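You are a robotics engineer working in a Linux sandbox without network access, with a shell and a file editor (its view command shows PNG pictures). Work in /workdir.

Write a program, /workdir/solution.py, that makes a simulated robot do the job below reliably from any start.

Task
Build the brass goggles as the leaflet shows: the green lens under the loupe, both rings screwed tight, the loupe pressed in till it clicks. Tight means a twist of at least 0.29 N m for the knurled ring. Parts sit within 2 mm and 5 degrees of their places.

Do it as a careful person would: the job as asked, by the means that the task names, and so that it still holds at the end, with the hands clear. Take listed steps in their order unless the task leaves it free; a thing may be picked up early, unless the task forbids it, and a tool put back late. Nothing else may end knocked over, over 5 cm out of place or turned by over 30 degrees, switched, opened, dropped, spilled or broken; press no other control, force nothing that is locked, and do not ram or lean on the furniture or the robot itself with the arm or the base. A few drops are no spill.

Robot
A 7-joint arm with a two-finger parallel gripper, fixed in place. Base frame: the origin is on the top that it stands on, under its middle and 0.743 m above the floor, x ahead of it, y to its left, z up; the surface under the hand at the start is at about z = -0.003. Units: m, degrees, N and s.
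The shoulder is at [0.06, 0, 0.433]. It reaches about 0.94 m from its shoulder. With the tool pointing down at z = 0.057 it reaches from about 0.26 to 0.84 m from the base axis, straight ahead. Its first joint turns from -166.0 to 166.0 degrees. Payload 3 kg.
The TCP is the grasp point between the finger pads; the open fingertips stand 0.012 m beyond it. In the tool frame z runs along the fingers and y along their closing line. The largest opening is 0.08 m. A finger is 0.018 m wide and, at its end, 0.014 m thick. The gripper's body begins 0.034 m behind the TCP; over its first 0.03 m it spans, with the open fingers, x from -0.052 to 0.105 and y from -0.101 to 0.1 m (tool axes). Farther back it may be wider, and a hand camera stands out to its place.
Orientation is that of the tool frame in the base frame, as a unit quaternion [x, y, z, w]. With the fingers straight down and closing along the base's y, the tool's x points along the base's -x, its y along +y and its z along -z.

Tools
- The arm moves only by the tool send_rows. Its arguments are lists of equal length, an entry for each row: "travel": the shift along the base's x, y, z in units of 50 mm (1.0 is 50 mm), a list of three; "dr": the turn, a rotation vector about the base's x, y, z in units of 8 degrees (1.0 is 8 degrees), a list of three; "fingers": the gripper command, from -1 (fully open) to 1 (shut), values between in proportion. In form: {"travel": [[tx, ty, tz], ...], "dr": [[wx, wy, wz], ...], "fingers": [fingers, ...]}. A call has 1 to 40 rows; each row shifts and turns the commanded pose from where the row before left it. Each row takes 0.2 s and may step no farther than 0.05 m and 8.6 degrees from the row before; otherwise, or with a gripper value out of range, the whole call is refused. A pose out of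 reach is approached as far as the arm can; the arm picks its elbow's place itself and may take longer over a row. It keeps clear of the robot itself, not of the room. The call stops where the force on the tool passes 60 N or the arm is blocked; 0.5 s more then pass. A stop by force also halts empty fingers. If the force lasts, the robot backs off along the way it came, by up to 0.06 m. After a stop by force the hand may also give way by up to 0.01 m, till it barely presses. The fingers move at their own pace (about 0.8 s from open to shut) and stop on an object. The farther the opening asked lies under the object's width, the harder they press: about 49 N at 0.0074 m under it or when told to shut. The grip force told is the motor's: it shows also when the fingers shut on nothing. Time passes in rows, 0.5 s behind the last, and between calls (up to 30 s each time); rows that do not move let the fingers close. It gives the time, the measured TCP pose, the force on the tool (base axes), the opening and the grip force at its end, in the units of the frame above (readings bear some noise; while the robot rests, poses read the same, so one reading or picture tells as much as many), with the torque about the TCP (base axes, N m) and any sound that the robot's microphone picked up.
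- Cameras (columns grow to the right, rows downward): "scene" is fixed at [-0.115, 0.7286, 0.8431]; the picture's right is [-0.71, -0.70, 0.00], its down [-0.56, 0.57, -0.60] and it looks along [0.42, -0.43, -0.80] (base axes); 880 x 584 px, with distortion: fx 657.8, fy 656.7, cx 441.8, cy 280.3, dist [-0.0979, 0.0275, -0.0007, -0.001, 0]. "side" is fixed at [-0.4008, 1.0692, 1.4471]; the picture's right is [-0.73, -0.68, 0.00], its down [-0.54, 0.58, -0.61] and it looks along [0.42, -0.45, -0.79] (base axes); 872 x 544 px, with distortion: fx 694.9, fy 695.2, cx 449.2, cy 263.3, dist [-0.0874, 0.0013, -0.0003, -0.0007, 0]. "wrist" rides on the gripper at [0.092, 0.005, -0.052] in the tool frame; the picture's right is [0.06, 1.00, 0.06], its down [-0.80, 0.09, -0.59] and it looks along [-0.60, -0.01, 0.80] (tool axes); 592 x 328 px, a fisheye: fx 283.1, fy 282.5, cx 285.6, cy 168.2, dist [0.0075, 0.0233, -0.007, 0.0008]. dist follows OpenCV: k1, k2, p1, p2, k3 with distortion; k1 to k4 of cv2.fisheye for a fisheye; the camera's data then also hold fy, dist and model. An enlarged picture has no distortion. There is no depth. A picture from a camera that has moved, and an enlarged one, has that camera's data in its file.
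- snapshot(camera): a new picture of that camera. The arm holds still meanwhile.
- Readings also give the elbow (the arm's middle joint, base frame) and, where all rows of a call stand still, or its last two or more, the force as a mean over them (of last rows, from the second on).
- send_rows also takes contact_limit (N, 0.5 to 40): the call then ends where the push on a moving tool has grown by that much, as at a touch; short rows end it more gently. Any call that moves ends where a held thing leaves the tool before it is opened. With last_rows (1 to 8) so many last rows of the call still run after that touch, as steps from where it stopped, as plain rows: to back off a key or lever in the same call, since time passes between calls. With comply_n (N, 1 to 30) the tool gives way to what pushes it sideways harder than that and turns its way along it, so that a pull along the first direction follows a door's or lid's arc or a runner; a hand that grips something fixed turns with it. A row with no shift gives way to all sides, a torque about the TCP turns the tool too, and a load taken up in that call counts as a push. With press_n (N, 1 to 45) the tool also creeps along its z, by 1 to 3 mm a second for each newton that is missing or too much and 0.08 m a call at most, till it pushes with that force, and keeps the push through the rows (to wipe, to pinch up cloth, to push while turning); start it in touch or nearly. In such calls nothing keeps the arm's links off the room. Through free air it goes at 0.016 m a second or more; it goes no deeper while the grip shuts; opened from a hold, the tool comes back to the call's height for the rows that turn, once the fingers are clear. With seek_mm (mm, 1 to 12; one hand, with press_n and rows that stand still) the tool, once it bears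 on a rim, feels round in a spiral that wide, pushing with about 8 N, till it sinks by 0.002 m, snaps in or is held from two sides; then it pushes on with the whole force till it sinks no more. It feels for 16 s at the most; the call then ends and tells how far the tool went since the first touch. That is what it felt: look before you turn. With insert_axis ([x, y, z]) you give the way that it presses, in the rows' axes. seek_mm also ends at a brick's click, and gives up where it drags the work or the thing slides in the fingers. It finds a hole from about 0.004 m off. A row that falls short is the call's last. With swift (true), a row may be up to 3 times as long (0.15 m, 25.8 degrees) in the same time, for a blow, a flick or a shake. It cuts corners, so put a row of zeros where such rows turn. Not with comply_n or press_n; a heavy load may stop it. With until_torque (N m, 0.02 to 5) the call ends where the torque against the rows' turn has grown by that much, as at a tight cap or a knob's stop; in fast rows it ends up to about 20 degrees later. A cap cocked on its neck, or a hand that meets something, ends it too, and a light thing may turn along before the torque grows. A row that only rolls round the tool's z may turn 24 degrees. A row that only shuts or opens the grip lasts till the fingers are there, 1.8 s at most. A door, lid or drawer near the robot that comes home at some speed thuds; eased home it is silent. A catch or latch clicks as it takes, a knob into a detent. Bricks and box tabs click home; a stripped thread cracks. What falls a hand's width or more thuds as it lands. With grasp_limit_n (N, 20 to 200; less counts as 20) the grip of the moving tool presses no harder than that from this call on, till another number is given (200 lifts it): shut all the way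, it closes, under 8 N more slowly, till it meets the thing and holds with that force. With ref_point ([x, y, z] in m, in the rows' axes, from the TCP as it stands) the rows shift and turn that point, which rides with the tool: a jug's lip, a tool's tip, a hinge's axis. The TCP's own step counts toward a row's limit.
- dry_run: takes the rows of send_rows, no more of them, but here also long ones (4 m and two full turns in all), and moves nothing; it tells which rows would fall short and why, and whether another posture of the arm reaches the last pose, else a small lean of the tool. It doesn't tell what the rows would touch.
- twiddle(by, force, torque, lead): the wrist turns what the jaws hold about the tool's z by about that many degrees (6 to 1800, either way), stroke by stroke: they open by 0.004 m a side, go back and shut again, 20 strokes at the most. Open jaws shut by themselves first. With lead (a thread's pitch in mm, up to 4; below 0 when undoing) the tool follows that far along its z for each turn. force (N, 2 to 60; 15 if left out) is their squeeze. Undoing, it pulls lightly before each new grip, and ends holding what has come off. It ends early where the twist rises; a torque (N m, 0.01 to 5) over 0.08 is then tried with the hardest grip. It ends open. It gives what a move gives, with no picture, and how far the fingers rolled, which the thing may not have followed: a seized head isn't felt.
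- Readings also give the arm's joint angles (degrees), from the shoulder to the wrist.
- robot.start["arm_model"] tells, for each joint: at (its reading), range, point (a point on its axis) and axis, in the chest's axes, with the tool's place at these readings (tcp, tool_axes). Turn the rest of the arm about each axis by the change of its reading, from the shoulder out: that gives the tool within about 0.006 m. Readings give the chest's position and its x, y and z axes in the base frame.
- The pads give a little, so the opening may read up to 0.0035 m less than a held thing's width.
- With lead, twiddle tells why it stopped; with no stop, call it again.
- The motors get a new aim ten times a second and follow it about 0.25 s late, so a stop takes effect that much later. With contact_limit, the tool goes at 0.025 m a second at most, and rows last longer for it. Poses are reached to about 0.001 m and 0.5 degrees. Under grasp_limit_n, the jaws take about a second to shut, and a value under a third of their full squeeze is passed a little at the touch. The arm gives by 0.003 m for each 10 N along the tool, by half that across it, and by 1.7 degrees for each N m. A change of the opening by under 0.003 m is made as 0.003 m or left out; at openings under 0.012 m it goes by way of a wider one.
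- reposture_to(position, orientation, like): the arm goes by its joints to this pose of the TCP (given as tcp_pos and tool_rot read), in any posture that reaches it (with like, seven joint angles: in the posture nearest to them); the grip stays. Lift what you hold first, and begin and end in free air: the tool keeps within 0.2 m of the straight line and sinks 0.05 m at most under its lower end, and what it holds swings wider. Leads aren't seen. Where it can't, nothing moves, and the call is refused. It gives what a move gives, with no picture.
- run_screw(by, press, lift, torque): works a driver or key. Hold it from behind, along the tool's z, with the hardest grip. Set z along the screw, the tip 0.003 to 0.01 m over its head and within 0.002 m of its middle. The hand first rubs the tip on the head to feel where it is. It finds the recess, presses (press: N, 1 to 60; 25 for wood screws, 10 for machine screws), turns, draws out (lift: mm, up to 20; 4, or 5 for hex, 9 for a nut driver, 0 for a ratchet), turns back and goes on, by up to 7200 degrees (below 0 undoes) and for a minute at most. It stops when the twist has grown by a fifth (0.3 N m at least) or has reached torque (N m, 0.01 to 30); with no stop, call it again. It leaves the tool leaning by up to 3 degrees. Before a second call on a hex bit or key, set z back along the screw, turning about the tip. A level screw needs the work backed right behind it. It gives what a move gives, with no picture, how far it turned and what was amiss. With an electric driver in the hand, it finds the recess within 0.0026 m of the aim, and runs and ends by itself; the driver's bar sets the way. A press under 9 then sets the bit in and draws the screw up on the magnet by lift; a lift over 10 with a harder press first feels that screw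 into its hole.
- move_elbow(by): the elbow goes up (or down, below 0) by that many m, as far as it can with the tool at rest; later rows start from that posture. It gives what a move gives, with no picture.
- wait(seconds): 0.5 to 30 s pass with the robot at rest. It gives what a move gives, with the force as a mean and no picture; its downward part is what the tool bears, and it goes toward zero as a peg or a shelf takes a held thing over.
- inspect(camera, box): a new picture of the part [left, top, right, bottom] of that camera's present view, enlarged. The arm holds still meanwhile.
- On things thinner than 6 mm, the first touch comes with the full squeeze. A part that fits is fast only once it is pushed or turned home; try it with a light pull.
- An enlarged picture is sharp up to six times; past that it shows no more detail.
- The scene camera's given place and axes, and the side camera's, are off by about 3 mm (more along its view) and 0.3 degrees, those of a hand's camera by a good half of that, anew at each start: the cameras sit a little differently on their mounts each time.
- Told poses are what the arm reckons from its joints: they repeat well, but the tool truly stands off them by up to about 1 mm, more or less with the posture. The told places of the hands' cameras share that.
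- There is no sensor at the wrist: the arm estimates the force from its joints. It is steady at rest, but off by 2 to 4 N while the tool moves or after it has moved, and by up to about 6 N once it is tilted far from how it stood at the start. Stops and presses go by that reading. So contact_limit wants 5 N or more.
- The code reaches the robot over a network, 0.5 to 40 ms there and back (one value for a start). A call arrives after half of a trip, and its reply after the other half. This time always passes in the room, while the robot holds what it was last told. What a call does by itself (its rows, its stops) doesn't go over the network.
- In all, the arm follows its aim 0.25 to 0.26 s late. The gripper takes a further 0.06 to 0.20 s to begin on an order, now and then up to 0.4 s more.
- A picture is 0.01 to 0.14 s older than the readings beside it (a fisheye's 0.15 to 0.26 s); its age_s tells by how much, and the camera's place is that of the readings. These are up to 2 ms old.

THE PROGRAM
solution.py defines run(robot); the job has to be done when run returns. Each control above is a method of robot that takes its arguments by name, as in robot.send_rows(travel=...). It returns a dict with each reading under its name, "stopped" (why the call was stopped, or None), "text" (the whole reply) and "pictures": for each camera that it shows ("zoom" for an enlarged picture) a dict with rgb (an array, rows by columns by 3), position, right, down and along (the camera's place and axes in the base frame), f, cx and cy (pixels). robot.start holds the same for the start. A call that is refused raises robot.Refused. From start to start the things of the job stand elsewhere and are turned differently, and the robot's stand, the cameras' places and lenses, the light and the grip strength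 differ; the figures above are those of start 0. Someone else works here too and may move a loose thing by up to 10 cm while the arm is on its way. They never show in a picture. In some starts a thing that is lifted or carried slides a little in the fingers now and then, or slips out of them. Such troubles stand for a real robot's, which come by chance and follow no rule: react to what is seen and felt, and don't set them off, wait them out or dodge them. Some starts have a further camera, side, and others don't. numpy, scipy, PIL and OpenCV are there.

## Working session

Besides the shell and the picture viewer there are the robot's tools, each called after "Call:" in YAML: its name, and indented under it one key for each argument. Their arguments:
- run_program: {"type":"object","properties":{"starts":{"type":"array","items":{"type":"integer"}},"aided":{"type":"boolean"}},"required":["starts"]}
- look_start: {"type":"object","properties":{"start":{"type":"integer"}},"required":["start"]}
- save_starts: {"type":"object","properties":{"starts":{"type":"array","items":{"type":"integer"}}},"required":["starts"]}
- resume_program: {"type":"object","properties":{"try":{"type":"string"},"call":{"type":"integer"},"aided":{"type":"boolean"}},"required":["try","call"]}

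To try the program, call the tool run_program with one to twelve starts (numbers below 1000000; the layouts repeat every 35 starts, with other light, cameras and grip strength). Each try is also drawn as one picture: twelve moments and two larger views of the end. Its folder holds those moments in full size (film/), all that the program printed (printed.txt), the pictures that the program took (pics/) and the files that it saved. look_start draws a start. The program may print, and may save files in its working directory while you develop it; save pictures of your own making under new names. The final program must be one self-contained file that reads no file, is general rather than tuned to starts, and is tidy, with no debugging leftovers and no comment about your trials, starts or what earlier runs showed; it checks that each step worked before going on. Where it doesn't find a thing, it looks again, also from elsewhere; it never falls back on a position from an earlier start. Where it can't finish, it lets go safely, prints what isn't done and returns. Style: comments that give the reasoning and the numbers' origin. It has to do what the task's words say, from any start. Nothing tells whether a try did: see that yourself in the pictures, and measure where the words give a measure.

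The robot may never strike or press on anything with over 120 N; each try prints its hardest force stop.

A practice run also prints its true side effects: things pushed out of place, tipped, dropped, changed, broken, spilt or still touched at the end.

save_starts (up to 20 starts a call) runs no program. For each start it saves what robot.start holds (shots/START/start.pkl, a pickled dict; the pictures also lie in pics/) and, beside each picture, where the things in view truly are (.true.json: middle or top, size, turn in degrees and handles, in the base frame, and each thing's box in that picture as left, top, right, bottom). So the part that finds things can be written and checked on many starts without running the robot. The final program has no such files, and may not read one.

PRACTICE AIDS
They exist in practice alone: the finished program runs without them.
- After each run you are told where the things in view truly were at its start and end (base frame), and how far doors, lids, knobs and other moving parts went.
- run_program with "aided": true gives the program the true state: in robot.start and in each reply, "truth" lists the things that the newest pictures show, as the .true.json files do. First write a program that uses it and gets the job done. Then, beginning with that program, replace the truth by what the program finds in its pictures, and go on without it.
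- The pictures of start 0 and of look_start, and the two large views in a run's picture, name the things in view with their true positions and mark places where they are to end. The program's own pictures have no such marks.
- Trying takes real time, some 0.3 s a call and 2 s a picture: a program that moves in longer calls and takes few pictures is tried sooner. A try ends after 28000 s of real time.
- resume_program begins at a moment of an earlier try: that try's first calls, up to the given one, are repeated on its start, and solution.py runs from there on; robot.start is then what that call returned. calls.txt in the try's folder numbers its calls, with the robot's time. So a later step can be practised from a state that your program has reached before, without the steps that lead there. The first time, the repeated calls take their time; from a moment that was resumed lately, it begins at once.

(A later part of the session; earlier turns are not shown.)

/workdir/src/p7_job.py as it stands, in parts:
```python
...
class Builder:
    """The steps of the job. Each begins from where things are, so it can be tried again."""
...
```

View /workdir/runs/083_start411/pics/564_zoom.png

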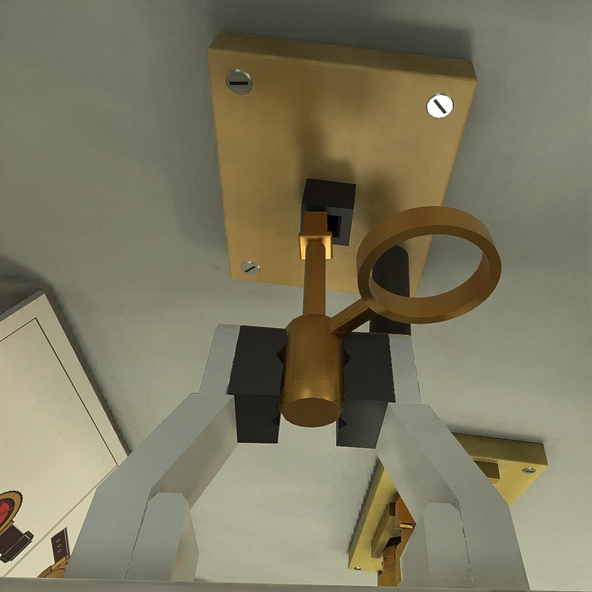

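View /workdir/runs/097_start411/film.png

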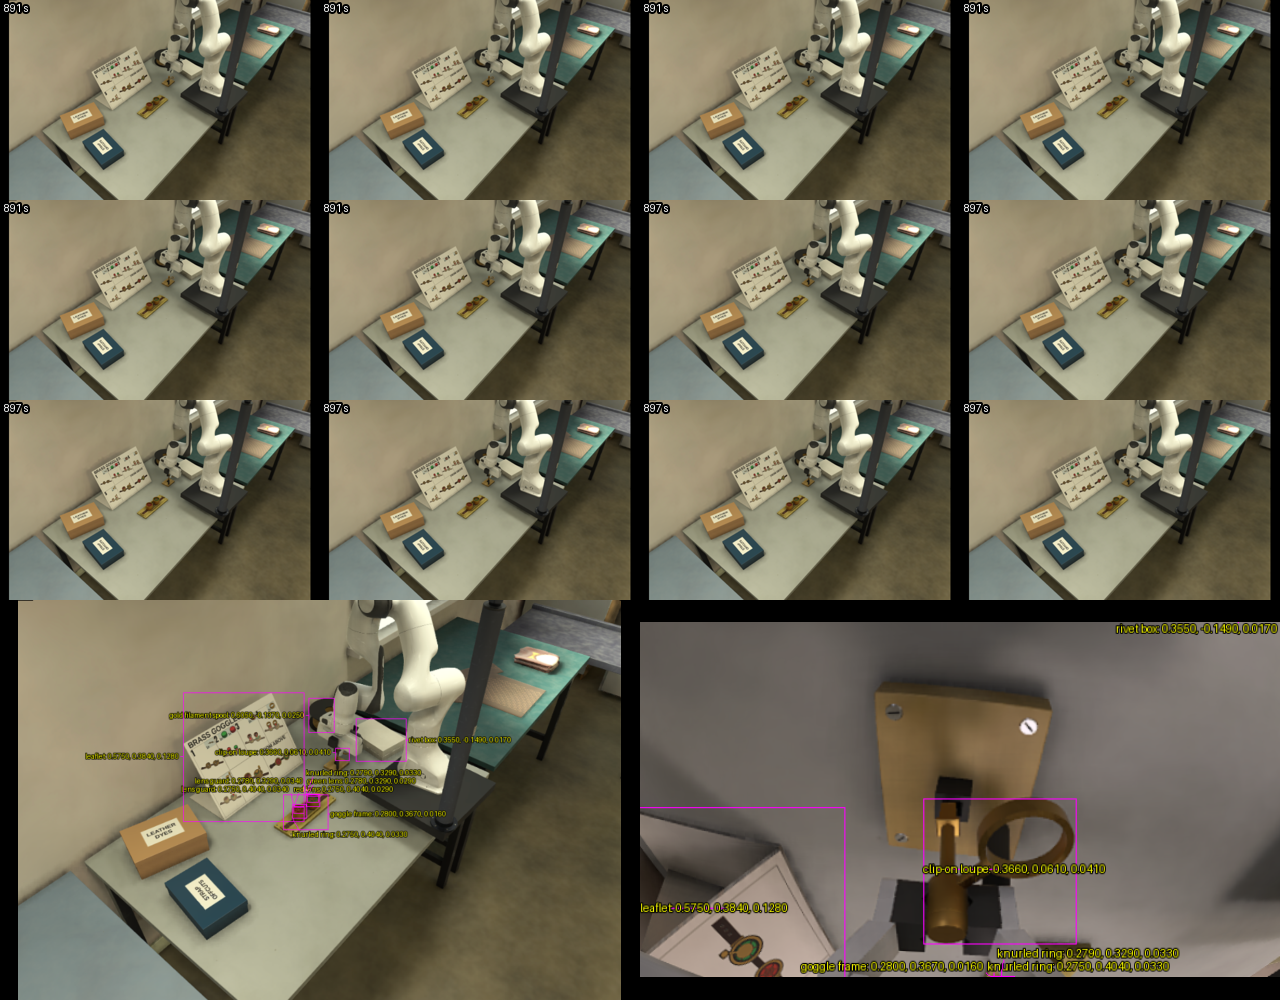

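```bash
cd /workdir && sed -n 1,58p src/p4_arm.py; cat > solution.py <<'E'
import numpy as np
def run(robot):
    def p(r): print(r['time_s'],r['tcp_pos'],r['force'],r['wrist_torque'],r['joint angles'],r['stopped'])
    p(robot.start)
    for i in range(10):
        p(robot.send_rows(travel=[[0,0,0.08]],dr=[[0,0,0]],fingers=[1]))
E
```

```text
# ---------------------------------------------------------------------------------------
# The robot
# ---------------------------------------------------------------------------------------

ROW_SHIFT, ROW_TURN, ROW_TIME, MOST_ROWS = 0.05, 8.0, 0.2, 40    # send_rows' units and limit
TOUCH = 7       # N; the arm's force reading alone wanders by up to 4


class Chain:
    """The arm's kinematics, from robot.start["arm_model"]; postures come in stacks."""

    def __init__(self, start):
        model = start["arm_model"]
        chest = pose(start["chest position"], np.transpose(start["chest axes"]))
        self.at = np.array(model["at"])
        self.low, self.high = np.transpose(model["range"])
        self.points = carried(chest, model["point"])
        self.axes = unit(np.array(model["axis"]) @ chest[:3, :3].T)
        axes = Rotation.from_matrix(np.transpose(model["tool_axes"])).as_matrix()
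        self.tool = chest @ pose(model["tcp"], axes)

    def forward(self, postures):
        """The tool's poses, and a point on each joint's axis and that axis."""
        link = pose(np.zeros((len(postures), 3)))
        points, axes = [], []
        for point, axis, change in zip(self.points, self.axes, (postures - self.at).T):
            points.append(link[:, :3, :3] @ point + link[:, :3, 3])
            axes.append(link[:, :3, :3] @ axis)
            link = link @ pose(point) @ turn(np.outer(change, axis)) @ pose(-point)
        return link @ self.tool, np.stack(points, 1), np.stack(axes, 1)

    def solve(self, postures, goals, rounds, spare=False):
        """Postures that reach the goals by the least change, as the robot's own rows do, and
        whether they do. With `spare` the free elbow also draws the joints off their limits."""
        postures = np.array(np.broadcast_to(postures, (len(goals), 7)))
        middle, half = (self.high + self.low) / 2, (self.high - self.low) / 2
        for left in range(rounds, -1, -1):
            tools, points, axes = self.forward(postures)
            error = np.c_[(goals - tools)[:, :3, 3], np.radians(turn_between(tools, goals))]
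            if not left:
                return postures, length(error) < 0.5 * MM
            rates = np.concatenate([np.cross(axes, tools[:, None, :3, 3] - points), axes], -1)
            jacobian = np.swapaxes(rates, 1, 2)
            wish = np.zeros(postures.shape + (1,))
            if spare and left > 5:
                off = (postures - middle) / half
                wish[..., 0] = -0.25 * off ** 7 - 0.15 * off * [0, 0, 1, 0, 0, 0, 0]
            damped = jacobian @ rates + 1e-4 * np.eye(6)
            step = wish + rates @ np.linalg.solve(damped, error[..., None] - jacobian @ wish)
            step = np.degrees(step[..., 0])
            step /= np.maximum(1, np.abs(step).max(1, keepdims=True) / 20)
            postures = np.clip(postures + step, self.low, self.high)

    def margin(self, postures):
        """How far each posture's tightest joint is from its limit."""
        return np.minimum(postures - self.low, self.high - postures).min(-1)
```

Call:
resume_program:
  try: "083_start411"
  call: 515

```text
start 411: the program ran to its end; ended at 904 s after 10 calls; force stops 0; side effects: gg loupe is still touched; picture: runs/098_start411/film.png
truly, at the start (base frame, m): red lens middle [0.18, 0.697, -0.001], turned 110.0 degrees; lens guard middle [0.39, -0.011, -0.003], turned 19.0 degrees; green lens middle [0.168, 0.303, -0.001], turned -64.0 degrees; lens guard middle [0.233, 0.059, -0.003], turned 117.0 degrees; knurled ring middle [0.38, 0.238, 0.001], turned 126.0 degrees; knurled ring middle [0.384, 0.423, 0.001], turned -152.0 degrees; clip-on loupe middle [0.282, 0.084, 0.002], turned -119.0 degrees; goggle frame middle [0.28, 0.367, 0.016], turned -87.0 degrees
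truly, at the end (base frame, m): red lens middle [0.275, 0.404, 0.029], turned 92.0 degrees; lens guard middle [0.275, 0.404, 0.034], turned 151.0 degrees; green lens middle [0.278, 0.329, 0.029], turned -2.0 degrees; lens guard middle [0.278, 0.329, 0.034], turned -149.0 degrees; knurled ring middle [0.275, 0.404, 0.033], turned -71.0 degrees; knurled ring middle [0.279, 0.329, 0.033], turned -11.0 degrees; clip-on loupe middle [0.365, 0.065, 0.07], turned 5.0 degrees; rivet box middle [0.355, -0.149, 0.017], turned -7.0 degrees; goggle frame middle [0.28, 0.367, 0.016], turned -88.0 degrees; gold filament spool middle [0.605, -0.137, 0.025], turned -129.0 degrees; leaflet middle [0.575, 0.384, 0.128], turned -87.0 degrees
896.2 [0.3739, 0.0836, 0.0568] [0.7, 1.8, 2.2] [0.18, 0.07, 0.12] [-19.1, 36.9, 15.8, 143.5, -124.6, 5.7, 24.8] None
896.9 [0.3739, 0.0837, 0.0569] [1.2, 0.6, -10.0] [0.18, 0.01, 0.16] [-19.1, 36.9, 15.7, 143.6, -124.5, 5.7, 24.7] None
897.6 [0.3739, 0.0836, 0.0572] [0.0, 1.9, -19.4] [0.22, 0.08, 0.15] [-18.9, 36.8, 15.5, 143.6, -124.2, 5.4, 24.4] None
898.5 [0.3738, 0.0837, 0.0687] [0.7, -0.2, 0.8] [0.01, -0.09, 0.22] [-18.2, 34.3, 15.0, 144.9, -123.0, 4.5, 23.7] None
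899.2 [0.3739, 0.0835, 0.0728] [1.4, 0.3, 0.8] [-0.07, -0.03, 0.17] [-17.6, 33.4, 14.5, 145.4, -122.1, 3.9, 23.0] None
899.9 [0.3741, 0.0837, 0.0764] [0.9, 0.0, 0.3] [0.08, -0.07, 0.16] [-17.1, 32.6, 14.0, 145.8, -121.3, 3.4, 22.4] None
900.6 [0.3744, 0.0833, 0.0806] [0.8, -1.3, 0.6] [0.17, -0.06, 0.24] [-16.4, 31.5, 13.2, 146.3, -120.2, 2.6, 21.5] None
901.3 [0.3742, 0.0836, 0.0845] [2.0, -0.7, 0.4] [0.26, 0.06, 0.13] [-15.7, 30.7, 12.6, 146.7, -119.2, 2.1, 20.7] None
902.1 [0.3739, 0.0835, 0.0884] [1.0, -0.1, 0.1] [0.12, -0.05, 0.16] [-15.0, 29.7, 11.9, 147.3, -118.1, 1.4, 19.9] None
902.8 [0.3742, 0.0836, 0.0927] [0.9, 0.5, -0.2] [0.05, -0.07, 0.23] [-14.1, 28.8, 11.0, 147.8, -116.9, 0.8, 18.9] None
903.5 [0.3742, 0.0834, 0.0966] [1.0, 0.1, 0.9] [0.1, -0.1, 0.13] [-13.1, 27.8, 10.0, 148.3, -115.5, 0.1, 17.8] None
```

```bash
cd /workdir; python3 - <<'E'
import glob
for d in sorted(glob.glob('runs/08[23]_start*')):
    c=[l.split() for l in open(d+'/calls.txt')]
    s=''.join({'send_rows':'s','wait':'w','inspect':'i','reposture_to':'r','snapshot':'p'}.get(x[3],'?') for x in c)
    k=s.rfind('isssssw')
    print(d,len(c),'grip call',k+5,'lift dur %.1f'%(float(c[k+5][1])-float(c[k+4][1])), s[k:])
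E
```

```text
runs/082_start367 572 grip call 548 lift dur 1.7 issssswirwiwisssssssssrwirwir
runs/082_start368 583 grip call 558 lift dur 1.8 issssswirwiwisssssssssrwirwirr
runs/082_start369 622 grip call 577 lift dur 1.8 issssswirwiwissssssssssssssssrsssssssssssssrwirwir
runs/082_start370 500 grip call 477 lift dur 1.8 issssswirwiwissssssssrwirwir
runs/082_start371 615 grip call 564 lift dur 1.8 issssswirwiwisssssssssssssssssssrssssssssssssssssrwirwir
runs/082_start372 624 grip call 598 lift dur 1.8 issssswirwiwisssssssssssrwirwir
runs/082_start373 551 grip call 505 lift dur 1.7 issssswirwiwissssssssssssssssrssssssssssssssrwirwir
runs/082_start374 562 grip call 535 lift dur 1.5 issssswirwiwissssssssssssrwirwir
runs/082_start375 538 grip call 504 lift dur 1.7 issssswirrrwiwisssssssssssssssssrwirwir
runs/082_start378 590 grip call 536 lift dur 1.7 issssswirwiwissssssssssssssssssssssrssssssssssssssssrwirwir
runs/083_start380 506 grip call 475 lift dur 1.6 issssswirrrrrwiwissssssssssssrwirwir
runs/083_start381 743 grip call 704 lift dur 2.3 issssswirwiwisssssssssrwirwirwirwirrwirrrwir
runs/083_start382 554 grip call 531 lift dur 1.5 issssswirwiwissssssssrwirwir
runs/083_start384 538 grip call 511 lift dur 1.5 issssswirwiwissssssssssssrwirwir
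runs/083_start386 495 grip call 114 lift dur 1.6 issssswirrrwssrwprwprrwprrwirwirwirwirwirwirwirwirwirwirwirwirwirwirwirrwprwprwprwprwprwprwprwprwprwprwpwssrrwprwprwprwirwirwirwirwirrwirwirwirwirwirwirwirwirwirwirrwprwprwprwprwprwprwprwprwprwprwpwssrrwprwprwprwirwirrwirwirwirwirwirwirwirwirwirwirrwirwirwirrwprwprwprwprwprwprwprwprwprwprwpwssrwprwprwprwirwirwirwirwirwirwirwirwirrwirwirwirwirwirwirrwprwprwprwprwprwprwprwprwprwprwpwss
runs/083_start396 650 grip call 617 lift dur 1.8 issssswirwiwissssssssssssssssssrwirwir
runs/083_start398 594 grip call 566 lift dur 1.6 issssswirrrwiwisssssssssssrwirwir
runs/083_start399 573 grip call 524 lift dur 1.5 issssswirwiwisssssssssssssssssrssssssssssssssssrwirwir
runs/083_start401 575 grip call 547 lift dur 1.5 issssswirrwiwisssssssssssrwirwirr
runs/083_start411 543 grip call 515 lift dur 1.2 issssswirrrrwiwissssssssssrwirwir
```

```bash
cd /workdir
sed -i 's/range(10)/range(4)/' solution.py
```

```text
(no output)
```

Call:
resume_program:
  try: "083_start381"
  call: 704

```text
start 381: the program ran to its end; ended at 1195 s after 4 calls; force stops 0; side effects: gg loupe is still touched; picture: runs/099_start381/film.png
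truly, at the start (base frame, m): red lens middle [0.527, 0.239, 0.004], turned 102.0 degrees; lens guard middle [0.184, -0.045, 0.001], turned 36.0 degrees; green lens middle [0.61, 0.116, 0.004], turned -62.0 degrees; lens guard middle [0.527, 0.019, 0.001], turned 97.0 degrees; knurled ring middle [0.418, 0.316, 0.006], turned -159.0 degrees; knurled ring middle [0.712, 0.108, 0.006], turned 99.0 degrees; clip-on loupe middle [0.238, -0.21, 0.006], turned -18.0 degrees; goggle frame middle [0.437, 0.089, 0.022], turned -133.0 degrees; offcut box middle [0.767, 0.433, 0.025], turned 157.0 degrees
truly, at the end (base frame, m): red lens middle [0.462, 0.119, 0.035], turned 100.0 degrees; lens guard middle [0.462, 0.119, 0.041], turned 112.0 degrees; green lens middle [0.408, 0.064, 0.035], turned -66.0 degrees; lens guard middle [0.408, 0.063, 0.041], turned 105.0 degrees; knurled ring middle [0.408, 0.063, 0.039], turned -47.0 degrees; knurled ring middle [0.462, 0.119, 0.039], turned -114.0 degrees; clip-on loupe middle [0.322, -0.179, 0.053], turned 134.0 degrees; rivet box middle [0.113, -0.308, 0.023], turned -39.0 degrees; leaflet middle [0.584, -0.163, 0.12], turned -130.0 degrees; gold filament spool middle [0.365, -0.451, 0.026], turned -158.0 degrees; goggle frame middle [0.437, 0.089, 0.022], turned -134.0 degrees
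1192.5 [0.3012, -0.1761, 0.0636] [-1.6, -3.2, 0.9] [0.37, 0.0, 0.51] [-30.2, 28.2, -7.9, 160.4, -19.5, 0.0, -155.4] None
1193.2 [0.3009, -0.1758, 0.0638] [-0.6, -5.3, -11.4] [0.29, -0.08, 0.52] [-30.0, 28.2, -8.1, 160.5, -19.6, -0.2, -155.3] None
1194.1 [0.3012, -0.1757, 0.0718] [-1.6, 1.1, -1.8] [0.17, 0.12, 0.07] [-30.0, 26.1, -7.9, 161.1, -19.4, 1.6, -154.9] None
1194.8 [0.3013, -0.1758, 0.0753] [-0.4, 0.0, -3.6] [0.09, 0.12, 0.07] [-30.1, 25.3, -7.9, 161.5, -19.5, 2.0, -154.9] None
1195.5 [0.3014, -0.1759, 0.0793] [-0.3, -0.8, -3.8] [0.18, 0.06, 0.02] [-30.3, 24.2, -7.7, 161.9, -19.6, 2.7, -155.0] None
```

Call:
resume_program:
  try: "082_start370"
  call: 477

```text
start 370: the program ran to its end; ended at 871 s after 4 calls; force stops 0; side effects: gg loupe is still touched; picture: runs/100_start370/film.png
truly, at the start (base frame, m): red lens middle [0.255, 0.613, 0.005], turned 125.0 degrees; lens guard middle [0.172, 0.735, 0.003], turned -99.0 degrees; green lens middle [0.295, 0.1, 0.005], turned 98.0 degrees; lens guard middle [0.374, 0.296, 0.003], turned -159.0 degrees; knurled ring middle [0.383, 0.734, 0.007], turned -15.0 degrees; knurled ring middle [0.297, 0.204, 0.007], turned 85.0 degrees; clip-on loupe middle [0.466, 0.213, 0.007], turned 95.0 degrees; leaflet middle [0.631, 0.451, 0.121], turned -89.0 degrees; gold filament spool middle [0.619, 0.056, 0.03], turned -83.0 degrees; goggle frame middle [0.337, 0.48, 0.023], turned -91.0 degrees; rivet box middle [0.37, -0.061, 0.02], turned -4.0 degrees
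truly, at the end (base frame, m): red lens middle [0.336, 0.519, 0.036], turned 113.0 degrees; lens guard middle [0.333, 0.441, 0.042], turned -92.0 degrees; green lens middle [0.333, 0.441, 0.036], turned 30.0 degrees; lens guard middle [0.335, 0.518, 0.042], turned -149.0 degrees; knurled ring middle [0.335, 0.519, 0.04], turned 134.0 degrees; knurled ring middle [0.333, 0.441, 0.04], turned 83.0 degrees; clip-on loupe middle [0.431, 0.205, 0.053], turned 179.0 degrees; gold filament spool middle [0.619, 0.056, 0.03], turned -83.0 degrees; rivet box middle [0.37, -0.061, 0.02], turned -4.0 degrees; goggle frame middle [0.337, 0.48, 0.023], turned -92.0 degrees; leaflet middle [0.631, 0.451, 0.121], turned -89.0 degrees
868.0 [0.4154, 0.1925, 0.0627] [-0.1, -0.3, 0.6] [0.1, -0.02, 0.05] [23.1, 32.3, 1.3, 145.0, -25.0, 7.9, 34.7] None
868.8 [0.4154, 0.1926, 0.0668] [1.2, -0.3, -0.1] [0.05, 0.14, 0.05] [22.9, 31.5, 1.6, 145.3, -24.9, 8.3, 34.5] None
869.5 [0.4153, 0.1925, 0.0699] [0.3, -0.3, -0.2] [-0.01, -0.01, -0.01] [22.5, 30.9, 2.0, 145.6, -24.7, 8.8, 34.3] None
870.3 [0.4153, 0.1923, 0.0741] [0.5, 0.4, -0.5] [-0.1, 0.07, -0.05] [22.1, 30.1, 2.4, 145.9, -24.5, 9.3, 34.1] None
871.0 [0.4153, 0.1923, 0.0785] [0.9, -1.7, -0.6] [0.08, 0.21, -0.14] [21.7, 29.2, 2.8, 146.3, -24.3, 9.8, 33.8] None
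```

```bash
cd /workdir && cat > solution.py <<'E'
import numpy as np
def run(robot):
    def p(r): print(r['time_s'],r['tcp_pos'],r['force'],r.get('heard'),r['stopped'])
    p(robot.start)
    n=5
    p(robot.send_rows(travel=[[0,0,0.8/n]]*n,dr=[[0,0,0]]*n,fingers=[1]*n))
E
```

```text
(no output)
```

Call:
resume_program:
  try: "083_start411"
  call: 515

```text
start 411: the simulator could not run this start; take another
```

Call:
resume_program:
  try: "083_start411"
  call: 515

```text
start 411: the program ran to its end; ended at 898 s after 1 calls; force stops 0; side effects: gg loupe is still touched; picture: runs/102_start411/film.png
truly, at the start (base frame, m): red lens middle [0.18, 0.697, -0.001], turned 110.0 degrees; lens guard middle [0.39, -0.011, -0.003], turned 19.0 degrees; green lens middle [0.168, 0.303, -0.001], turned -64.0 degrees; lens guard middle [0.233, 0.059, -0.003], turned 117.0 degrees; knurled ring middle [0.38, 0.238, 0.001], turned 126.0 degrees; knurled ring middle [0.384, 0.423, 0.001], turned -152.0 degrees; clip-on loupe middle [0.282, 0.084, 0.002], turned -119.0 degrees; goggle frame middle [0.28, 0.367, 0.016], turned -87.0 degrees
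truly, at the end (base frame, m): red lens middle [0.275, 0.404, 0.029], turned 92.0 degrees; lens guard middle [0.275, 0.404, 0.034], turned 151.0 degrees; green lens middle [0.278, 0.329, 0.029], turned -2.0 degrees; lens guard middle [0.278, 0.329, 0.034], turned -149.0 degrees; knurled ring middle [0.275, 0.404, 0.033], turned -71.0 degrees; knurled ring middle [0.279, 0.329, 0.033], turned -11.0 degrees; clip-on loupe middle [0.365, 0.065, 0.07], turned 5.0 degrees; rivet box middle [0.355, -0.149, 0.017], turned -7.0 degrees; goggle frame middle [0.28, 0.367, 0.016], turned -88.0 degrees; gold filament spool middle [0.605, -0.137, 0.025], turned -129.0 degrees; leaflet middle [0.575, 0.384, 0.128], turned -87.0 degrees
896.2 [0.3739, 0.0836, 0.0568] [0.7, 1.8, 2.2] None None
897.7 [0.3744, 0.0835, 0.0962] [1.5, 0.5, -0.8] None None
```

```bash
cd /workdir && cat > dev/lift.sh <<'X'
#!/bin/bash
# lift.sh dx dy rows [contact_limit]
cd /workdir; cat > solution.py <<E
def run(robot):
    def p(r): print(r['time_s'],r['tcp_pos'],r['tool_rot'],r['force'],r.get('heard'),r['stopped'])
    p(robot.start)
    n=$3
    p(robot.send_rows(travel=[[$1*.8/n,$2*.8/n,0.8/n]]*n,dr=[[0,0,0]]*n,fingers=[1]*n${4:+,contact_limit=$4}))
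    p(robot.wait(seconds=0.5))
E
X
chmod +x dev/lift.sh; dev/lift.sh -0.08 -0.08 5; python3 - <<'E'
import cv2,numpy as np
d='/workdir/runs/083_start411/pics/'
cv2.imwrite('/workdir/my/m.png',np.hstack([cv2.resize(cv2.imread(d+f),(592,592)) for f in ('557_zoom.png',)]))
E
```

```text
(no output)
```

Call:
resume_program:
  try: "083_start411"
  call: 515

```text
start 411: the program ran to its end; ended at 898 s after 2 calls; force stops 2, the hardest at 77 N; side effects: gg loupe is still touched; picture: runs/103_start411/film.png
truly, at the start (base frame, m): red lens middle [0.18, 0.697, -0.001], turned 110.0 degrees; lens guard middle [0.39, -0.011, -0.003], turned 19.0 degrees; green lens middle [0.168, 0.303, -0.001], turned -64.0 degrees; lens guard middle [0.233, 0.059, -0.003], turned 117.0 degrees; knurled ring middle [0.38, 0.238, 0.001], turned 126.0 degrees; knurled ring middle [0.384, 0.423, 0.001], turned -152.0 degrees; clip-on loupe middle [0.282, 0.084, 0.002], turned -119.0 degrees; goggle frame middle [0.28, 0.367, 0.016], turned -87.0 degrees
truly, at the end (base frame, m): red lens middle [0.275, 0.404, 0.029], turned 92.0 degrees; lens guard middle [0.275, 0.404, 0.034], turned 151.0 degrees; green lens middle [0.278, 0.329, 0.029], turned -2.0 degrees; lens guard middle [0.278, 0.329, 0.034], turned -149.0 degrees; knurled ring middle [0.275, 0.404, 0.033], turned -71.0 degrees; knurled ring middle [0.279, 0.329, 0.033], turned -11.0 degrees; clip-on loupe middle [0.367, 0.062, 0.041], turned 9.0 degrees; rivet box middle [0.355, -0.149, 0.017], turned -7.0 degrees; goggle frame middle [0.28, 0.367, 0.016], turned -88.0 degrees; gold filament spool middle [0.605, -0.137, 0.025], turned -129.0 degrees; leaflet middle [0.575, 0.384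, 0.128], turned -87.0 degrees
896.2 [0.3739, 0.0836, 0.0568] [0.725, -0.687, 0.002, -0.052] [0.7, 1.8, 2.2] None None
897.4 [0.3747, 0.0818, 0.0661] [0.724, -0.688, 0.002, -0.054] [0.3, -0.6, 0.7] None stopped in row 4: the force on the tool passed its limit at 77 N (the readings are from after the stop); the commanded pose is now the measured one
898.0 [0.3752, 0.0823, 0.0657] [0.723, -0.688, 0.002, -0.054] [0.6, -0.3, -0.1] None the force on the tool passed its limit at 60 N (the readings are from after the stop); the commanded pose is now the measured one
```

View /workdir/my/m.png

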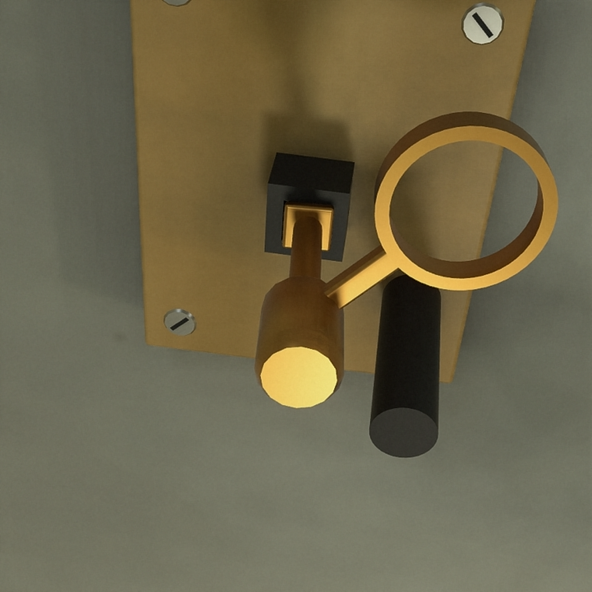

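```bash
cd /workdir && cat > solution.py <<'E'
import numpy as np
def run(robot):
    def p(r): print(r['time_s'],r['tcp_pos'],r['tool_rot'],r['force'],r['wrist_torque'],r.get('heard'),r['stopped'])
    p(robot.start)
    a=np.array([-.076,-.074,.994]); w=np.degrees(np.cross(a,[0,0,1])); L=0.043
    s=L*(np.array([0,0,1])-a)
    p(robot.send_rows(travel=[(s/2/.05).tolist()]*2,dr=[(w/2/8).tolist()]*2,fingers=[1]*2))
    for i in range(5):
        p(robot.send_rows(travel=[[0,0,0.06]],dr=[[0,0,0]],fingers=[1]))
E
```

```text
(no output)
```

Call:
resume_program:
  try: "083_start411"
  call: 515

```text
start 411: the program ran to its end; ended at 901 s after 6 calls; force stops 0; side effects: gg loupe is still touched; picture: runs/104_start411/film.png
truly, at the start (base frame, m): red lens middle [0.18, 0.697, -0.001], turned 110.0 degrees; lens guard middle [0.39, -0.011, -0.003], turned 19.0 degrees; green lens middle [0.168, 0.303, -0.001], turned -64.0 degrees; lens guard middle [0.233, 0.059, -0.003], turned 117.0 degrees; knurled ring middle [0.38, 0.238, 0.001], turned 126.0 degrees; knurled ring middle [0.384, 0.423, 0.001], turned -152.0 degrees; clip-on loupe middle [0.282, 0.084, 0.002], turned -119.0 degrees; goggle frame middle [0.28, 0.367, 0.016], turned -87.0 degrees
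truly, at the end (base frame, m): red lens middle [0.275, 0.404, 0.029], turned 92.0 degrees; lens guard middle [0.275, 0.404, 0.034], turned 151.0 degrees; green lens middle [0.278, 0.329, 0.029], turned -2.0 degrees; lens guard middle [0.278, 0.329, 0.034], turned -149.0 degrees; knurled ring middle [0.275, 0.404, 0.033], turned -71.0 degrees; knurled ring middle [0.279, 0.329, 0.033], turned -11.0 degrees; clip-on loupe middle [0.366, 0.067, 0.047], turned 5.0 degrees; rivet box middle [0.355, -0.149, 0.017], turned -7.0 degrees; goggle frame middle [0.28, 0.367, 0.016], turned -88.0 degrees; gold filament spool middle [0.605, -0.137, 0.025], turned -129.0 degrees; leaflet middle [0.575, 0.384, 0.128], turned -87.0 degrees
896.2 [0.3739, 0.0836, 0.0568] [0.725, -0.687, 0.002, -0.052] [0.7, 1.8, 2.2] [0.18, 0.07, 0.12] None None
897.1 [0.3772, 0.0869, 0.0564] [0.728, -0.686, 0.0, -0.005] [-0.4, 1.1, 0.2] [0.24, -0.01, 0.13] None None
897.8 [0.3773, 0.0866, 0.0591] [0.728, -0.686, 0.0, -0.006] [0.9, 1.9, -2.7] [0.16, 0.01, 0.11] None None
898.5 [0.3772, 0.0869, 0.0623] [0.728, -0.686, 0.001, -0.005] [0.3, 0.3, -0.7] [0.05, -0.14, 0.1] None None
899.2 [0.3769, 0.0871, 0.0656] [0.728, -0.686, 0.002, -0.004] [0.9, -0.1, -0.4] [0.0, 0.0, 0.17] None None
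900.0 [0.3774, 0.087, 0.069] [0.728, -0.686, 0.002, -0.005] [1.2, -0.6, -0.2] [0.16, 0.04, 0.19] None None
900.7 [0.3772, 0.0872, 0.0718] [0.728, -0.686, 0.002, -0.005] [0.6, -1.0, -0.2] [0.17, -0.05, 0.17] None None
```

```bash
cd /workdir
cat > solution.py <<'E'
def run(robot):
    r=robot.start; print(r['time_s'],r['tcp_pos'],r['tool_rot'],r['joint angles'],r['gripper_width'],r.get('heard'),r['stopped'])
E
sed -n 108,124p runs/083_start386/calls.txt; cat runs/083_start386/printed.txt; cat dev/ed.py
```

```text
108 203.9 s reposture_to
109 204.9 s wait
110 205.0 s inspect
111 207.3 s send_rows
112 210.0 s send_rows
113 211.7 s send_rows
114 213.2 s send_rows
115 214.8 s send_rows
116 215.8 s wait
117 215.8 s inspect
118 218.6 s reposture_to
119 220.0 s reposture_to
120 221.4 s reposture_to
121 222.4 s wait
122 223.6 s send_rows
123 225.1 s send_rows
124 228.3 s reposture_to
Stopped because the red lens is nowhere to be seen. Not done: set the red lens in its cup; put a guard over the green lens; put a guard over the red lens; screw a ring over the green lens; screw a ring over the red lens; stand the loupe up; try both rings again; click the loupe in; take the hand away
def sub(f,*pairs):
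    import glob
    f=glob.glob('/workdir/src/'+f+'*')[0]; s=open(f).read()
    for a,b in zip(pairs[::2],pairs[1::2]):
        assert s.count(a)==1,(f,a,s.count(a)); s=s.replace(a,b)
    open(f,'w').write(s)
def between(f,a,b,new):
    import glob
    f=glob.glob('/workdir/src/'+f+'*')[0]; s=open(f).read(); assert s.count(a)==1,a
    i=s.index(a); j=s.index(b,i+1) if b else len(s); open(f,'w').write(s[:i]+new+s[j:])
```

Call:
resume_program:
  try: "083_start386"
  call: 120

```text
start 386: the program ran to its end; ended at 221 s after 0 calls; force stops 0; side effects: gg lens red on the floor; picture: runs/105_start386/film.png
truly, at the start (base frame, m): red lens middle [0.27, 0.215, 0.001], turned 99.0 degrees; lens guard middle [0.414, 0.376, -0.002], turned 99.0 degrees; green lens middle [0.422, 0.479, 0.001], turned 56.0 degrees; lens guard middle [0.4, 0.29, -0.002], turned -46.0 degrees; knurled ring middle [0.223, 0.744, 0.003], turned 64.0 degrees; knurled ring middle [0.356, 0.029, 0.003], turned -94.0 degrees; clip-on loupe middle [0.407, 0.101, 0.011], turned -29.0 degrees; goggle frame middle [0.306, 0.429, 0.019], turned -94.0 degrees
truly, at the end (base frame, m): red lens middle [0.102, 0.427, 0.016], turned 129.0 degrees; lens guard middle [0.414, 0.376, -0.002], turned 99.0 degrees; green lens middle [0.301, 0.389, 0.032], turned 55.0 degrees; lens guard middle [0.4, 0.29, -0.002], turned -46.0 degrees; knurled ring middle [0.223, 0.744, 0.003], turned 64.0 degrees; knurled ring middle [0.356, 0.029, 0.003], turned -94.0 degrees; clip-on loupe middle [0.407, 0.101, 0.011], turned -29.0 degrees; goggle frame middle [0.306, 0.428, 0.019], turned -94.0 degrees; leaflet middle [0.605, 0.391, 0.131], turned -97.0 degrees
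221.4 [0.3011, 0.4454, 0.107] [-0.574, 0.819, 0.017, -0.01] [66.5, 31.3, -3.6, 132.5, 14.6, 16.8, -20.5] 0.0232 None the held thing left the tool; the commanded pose is now the measured one
```

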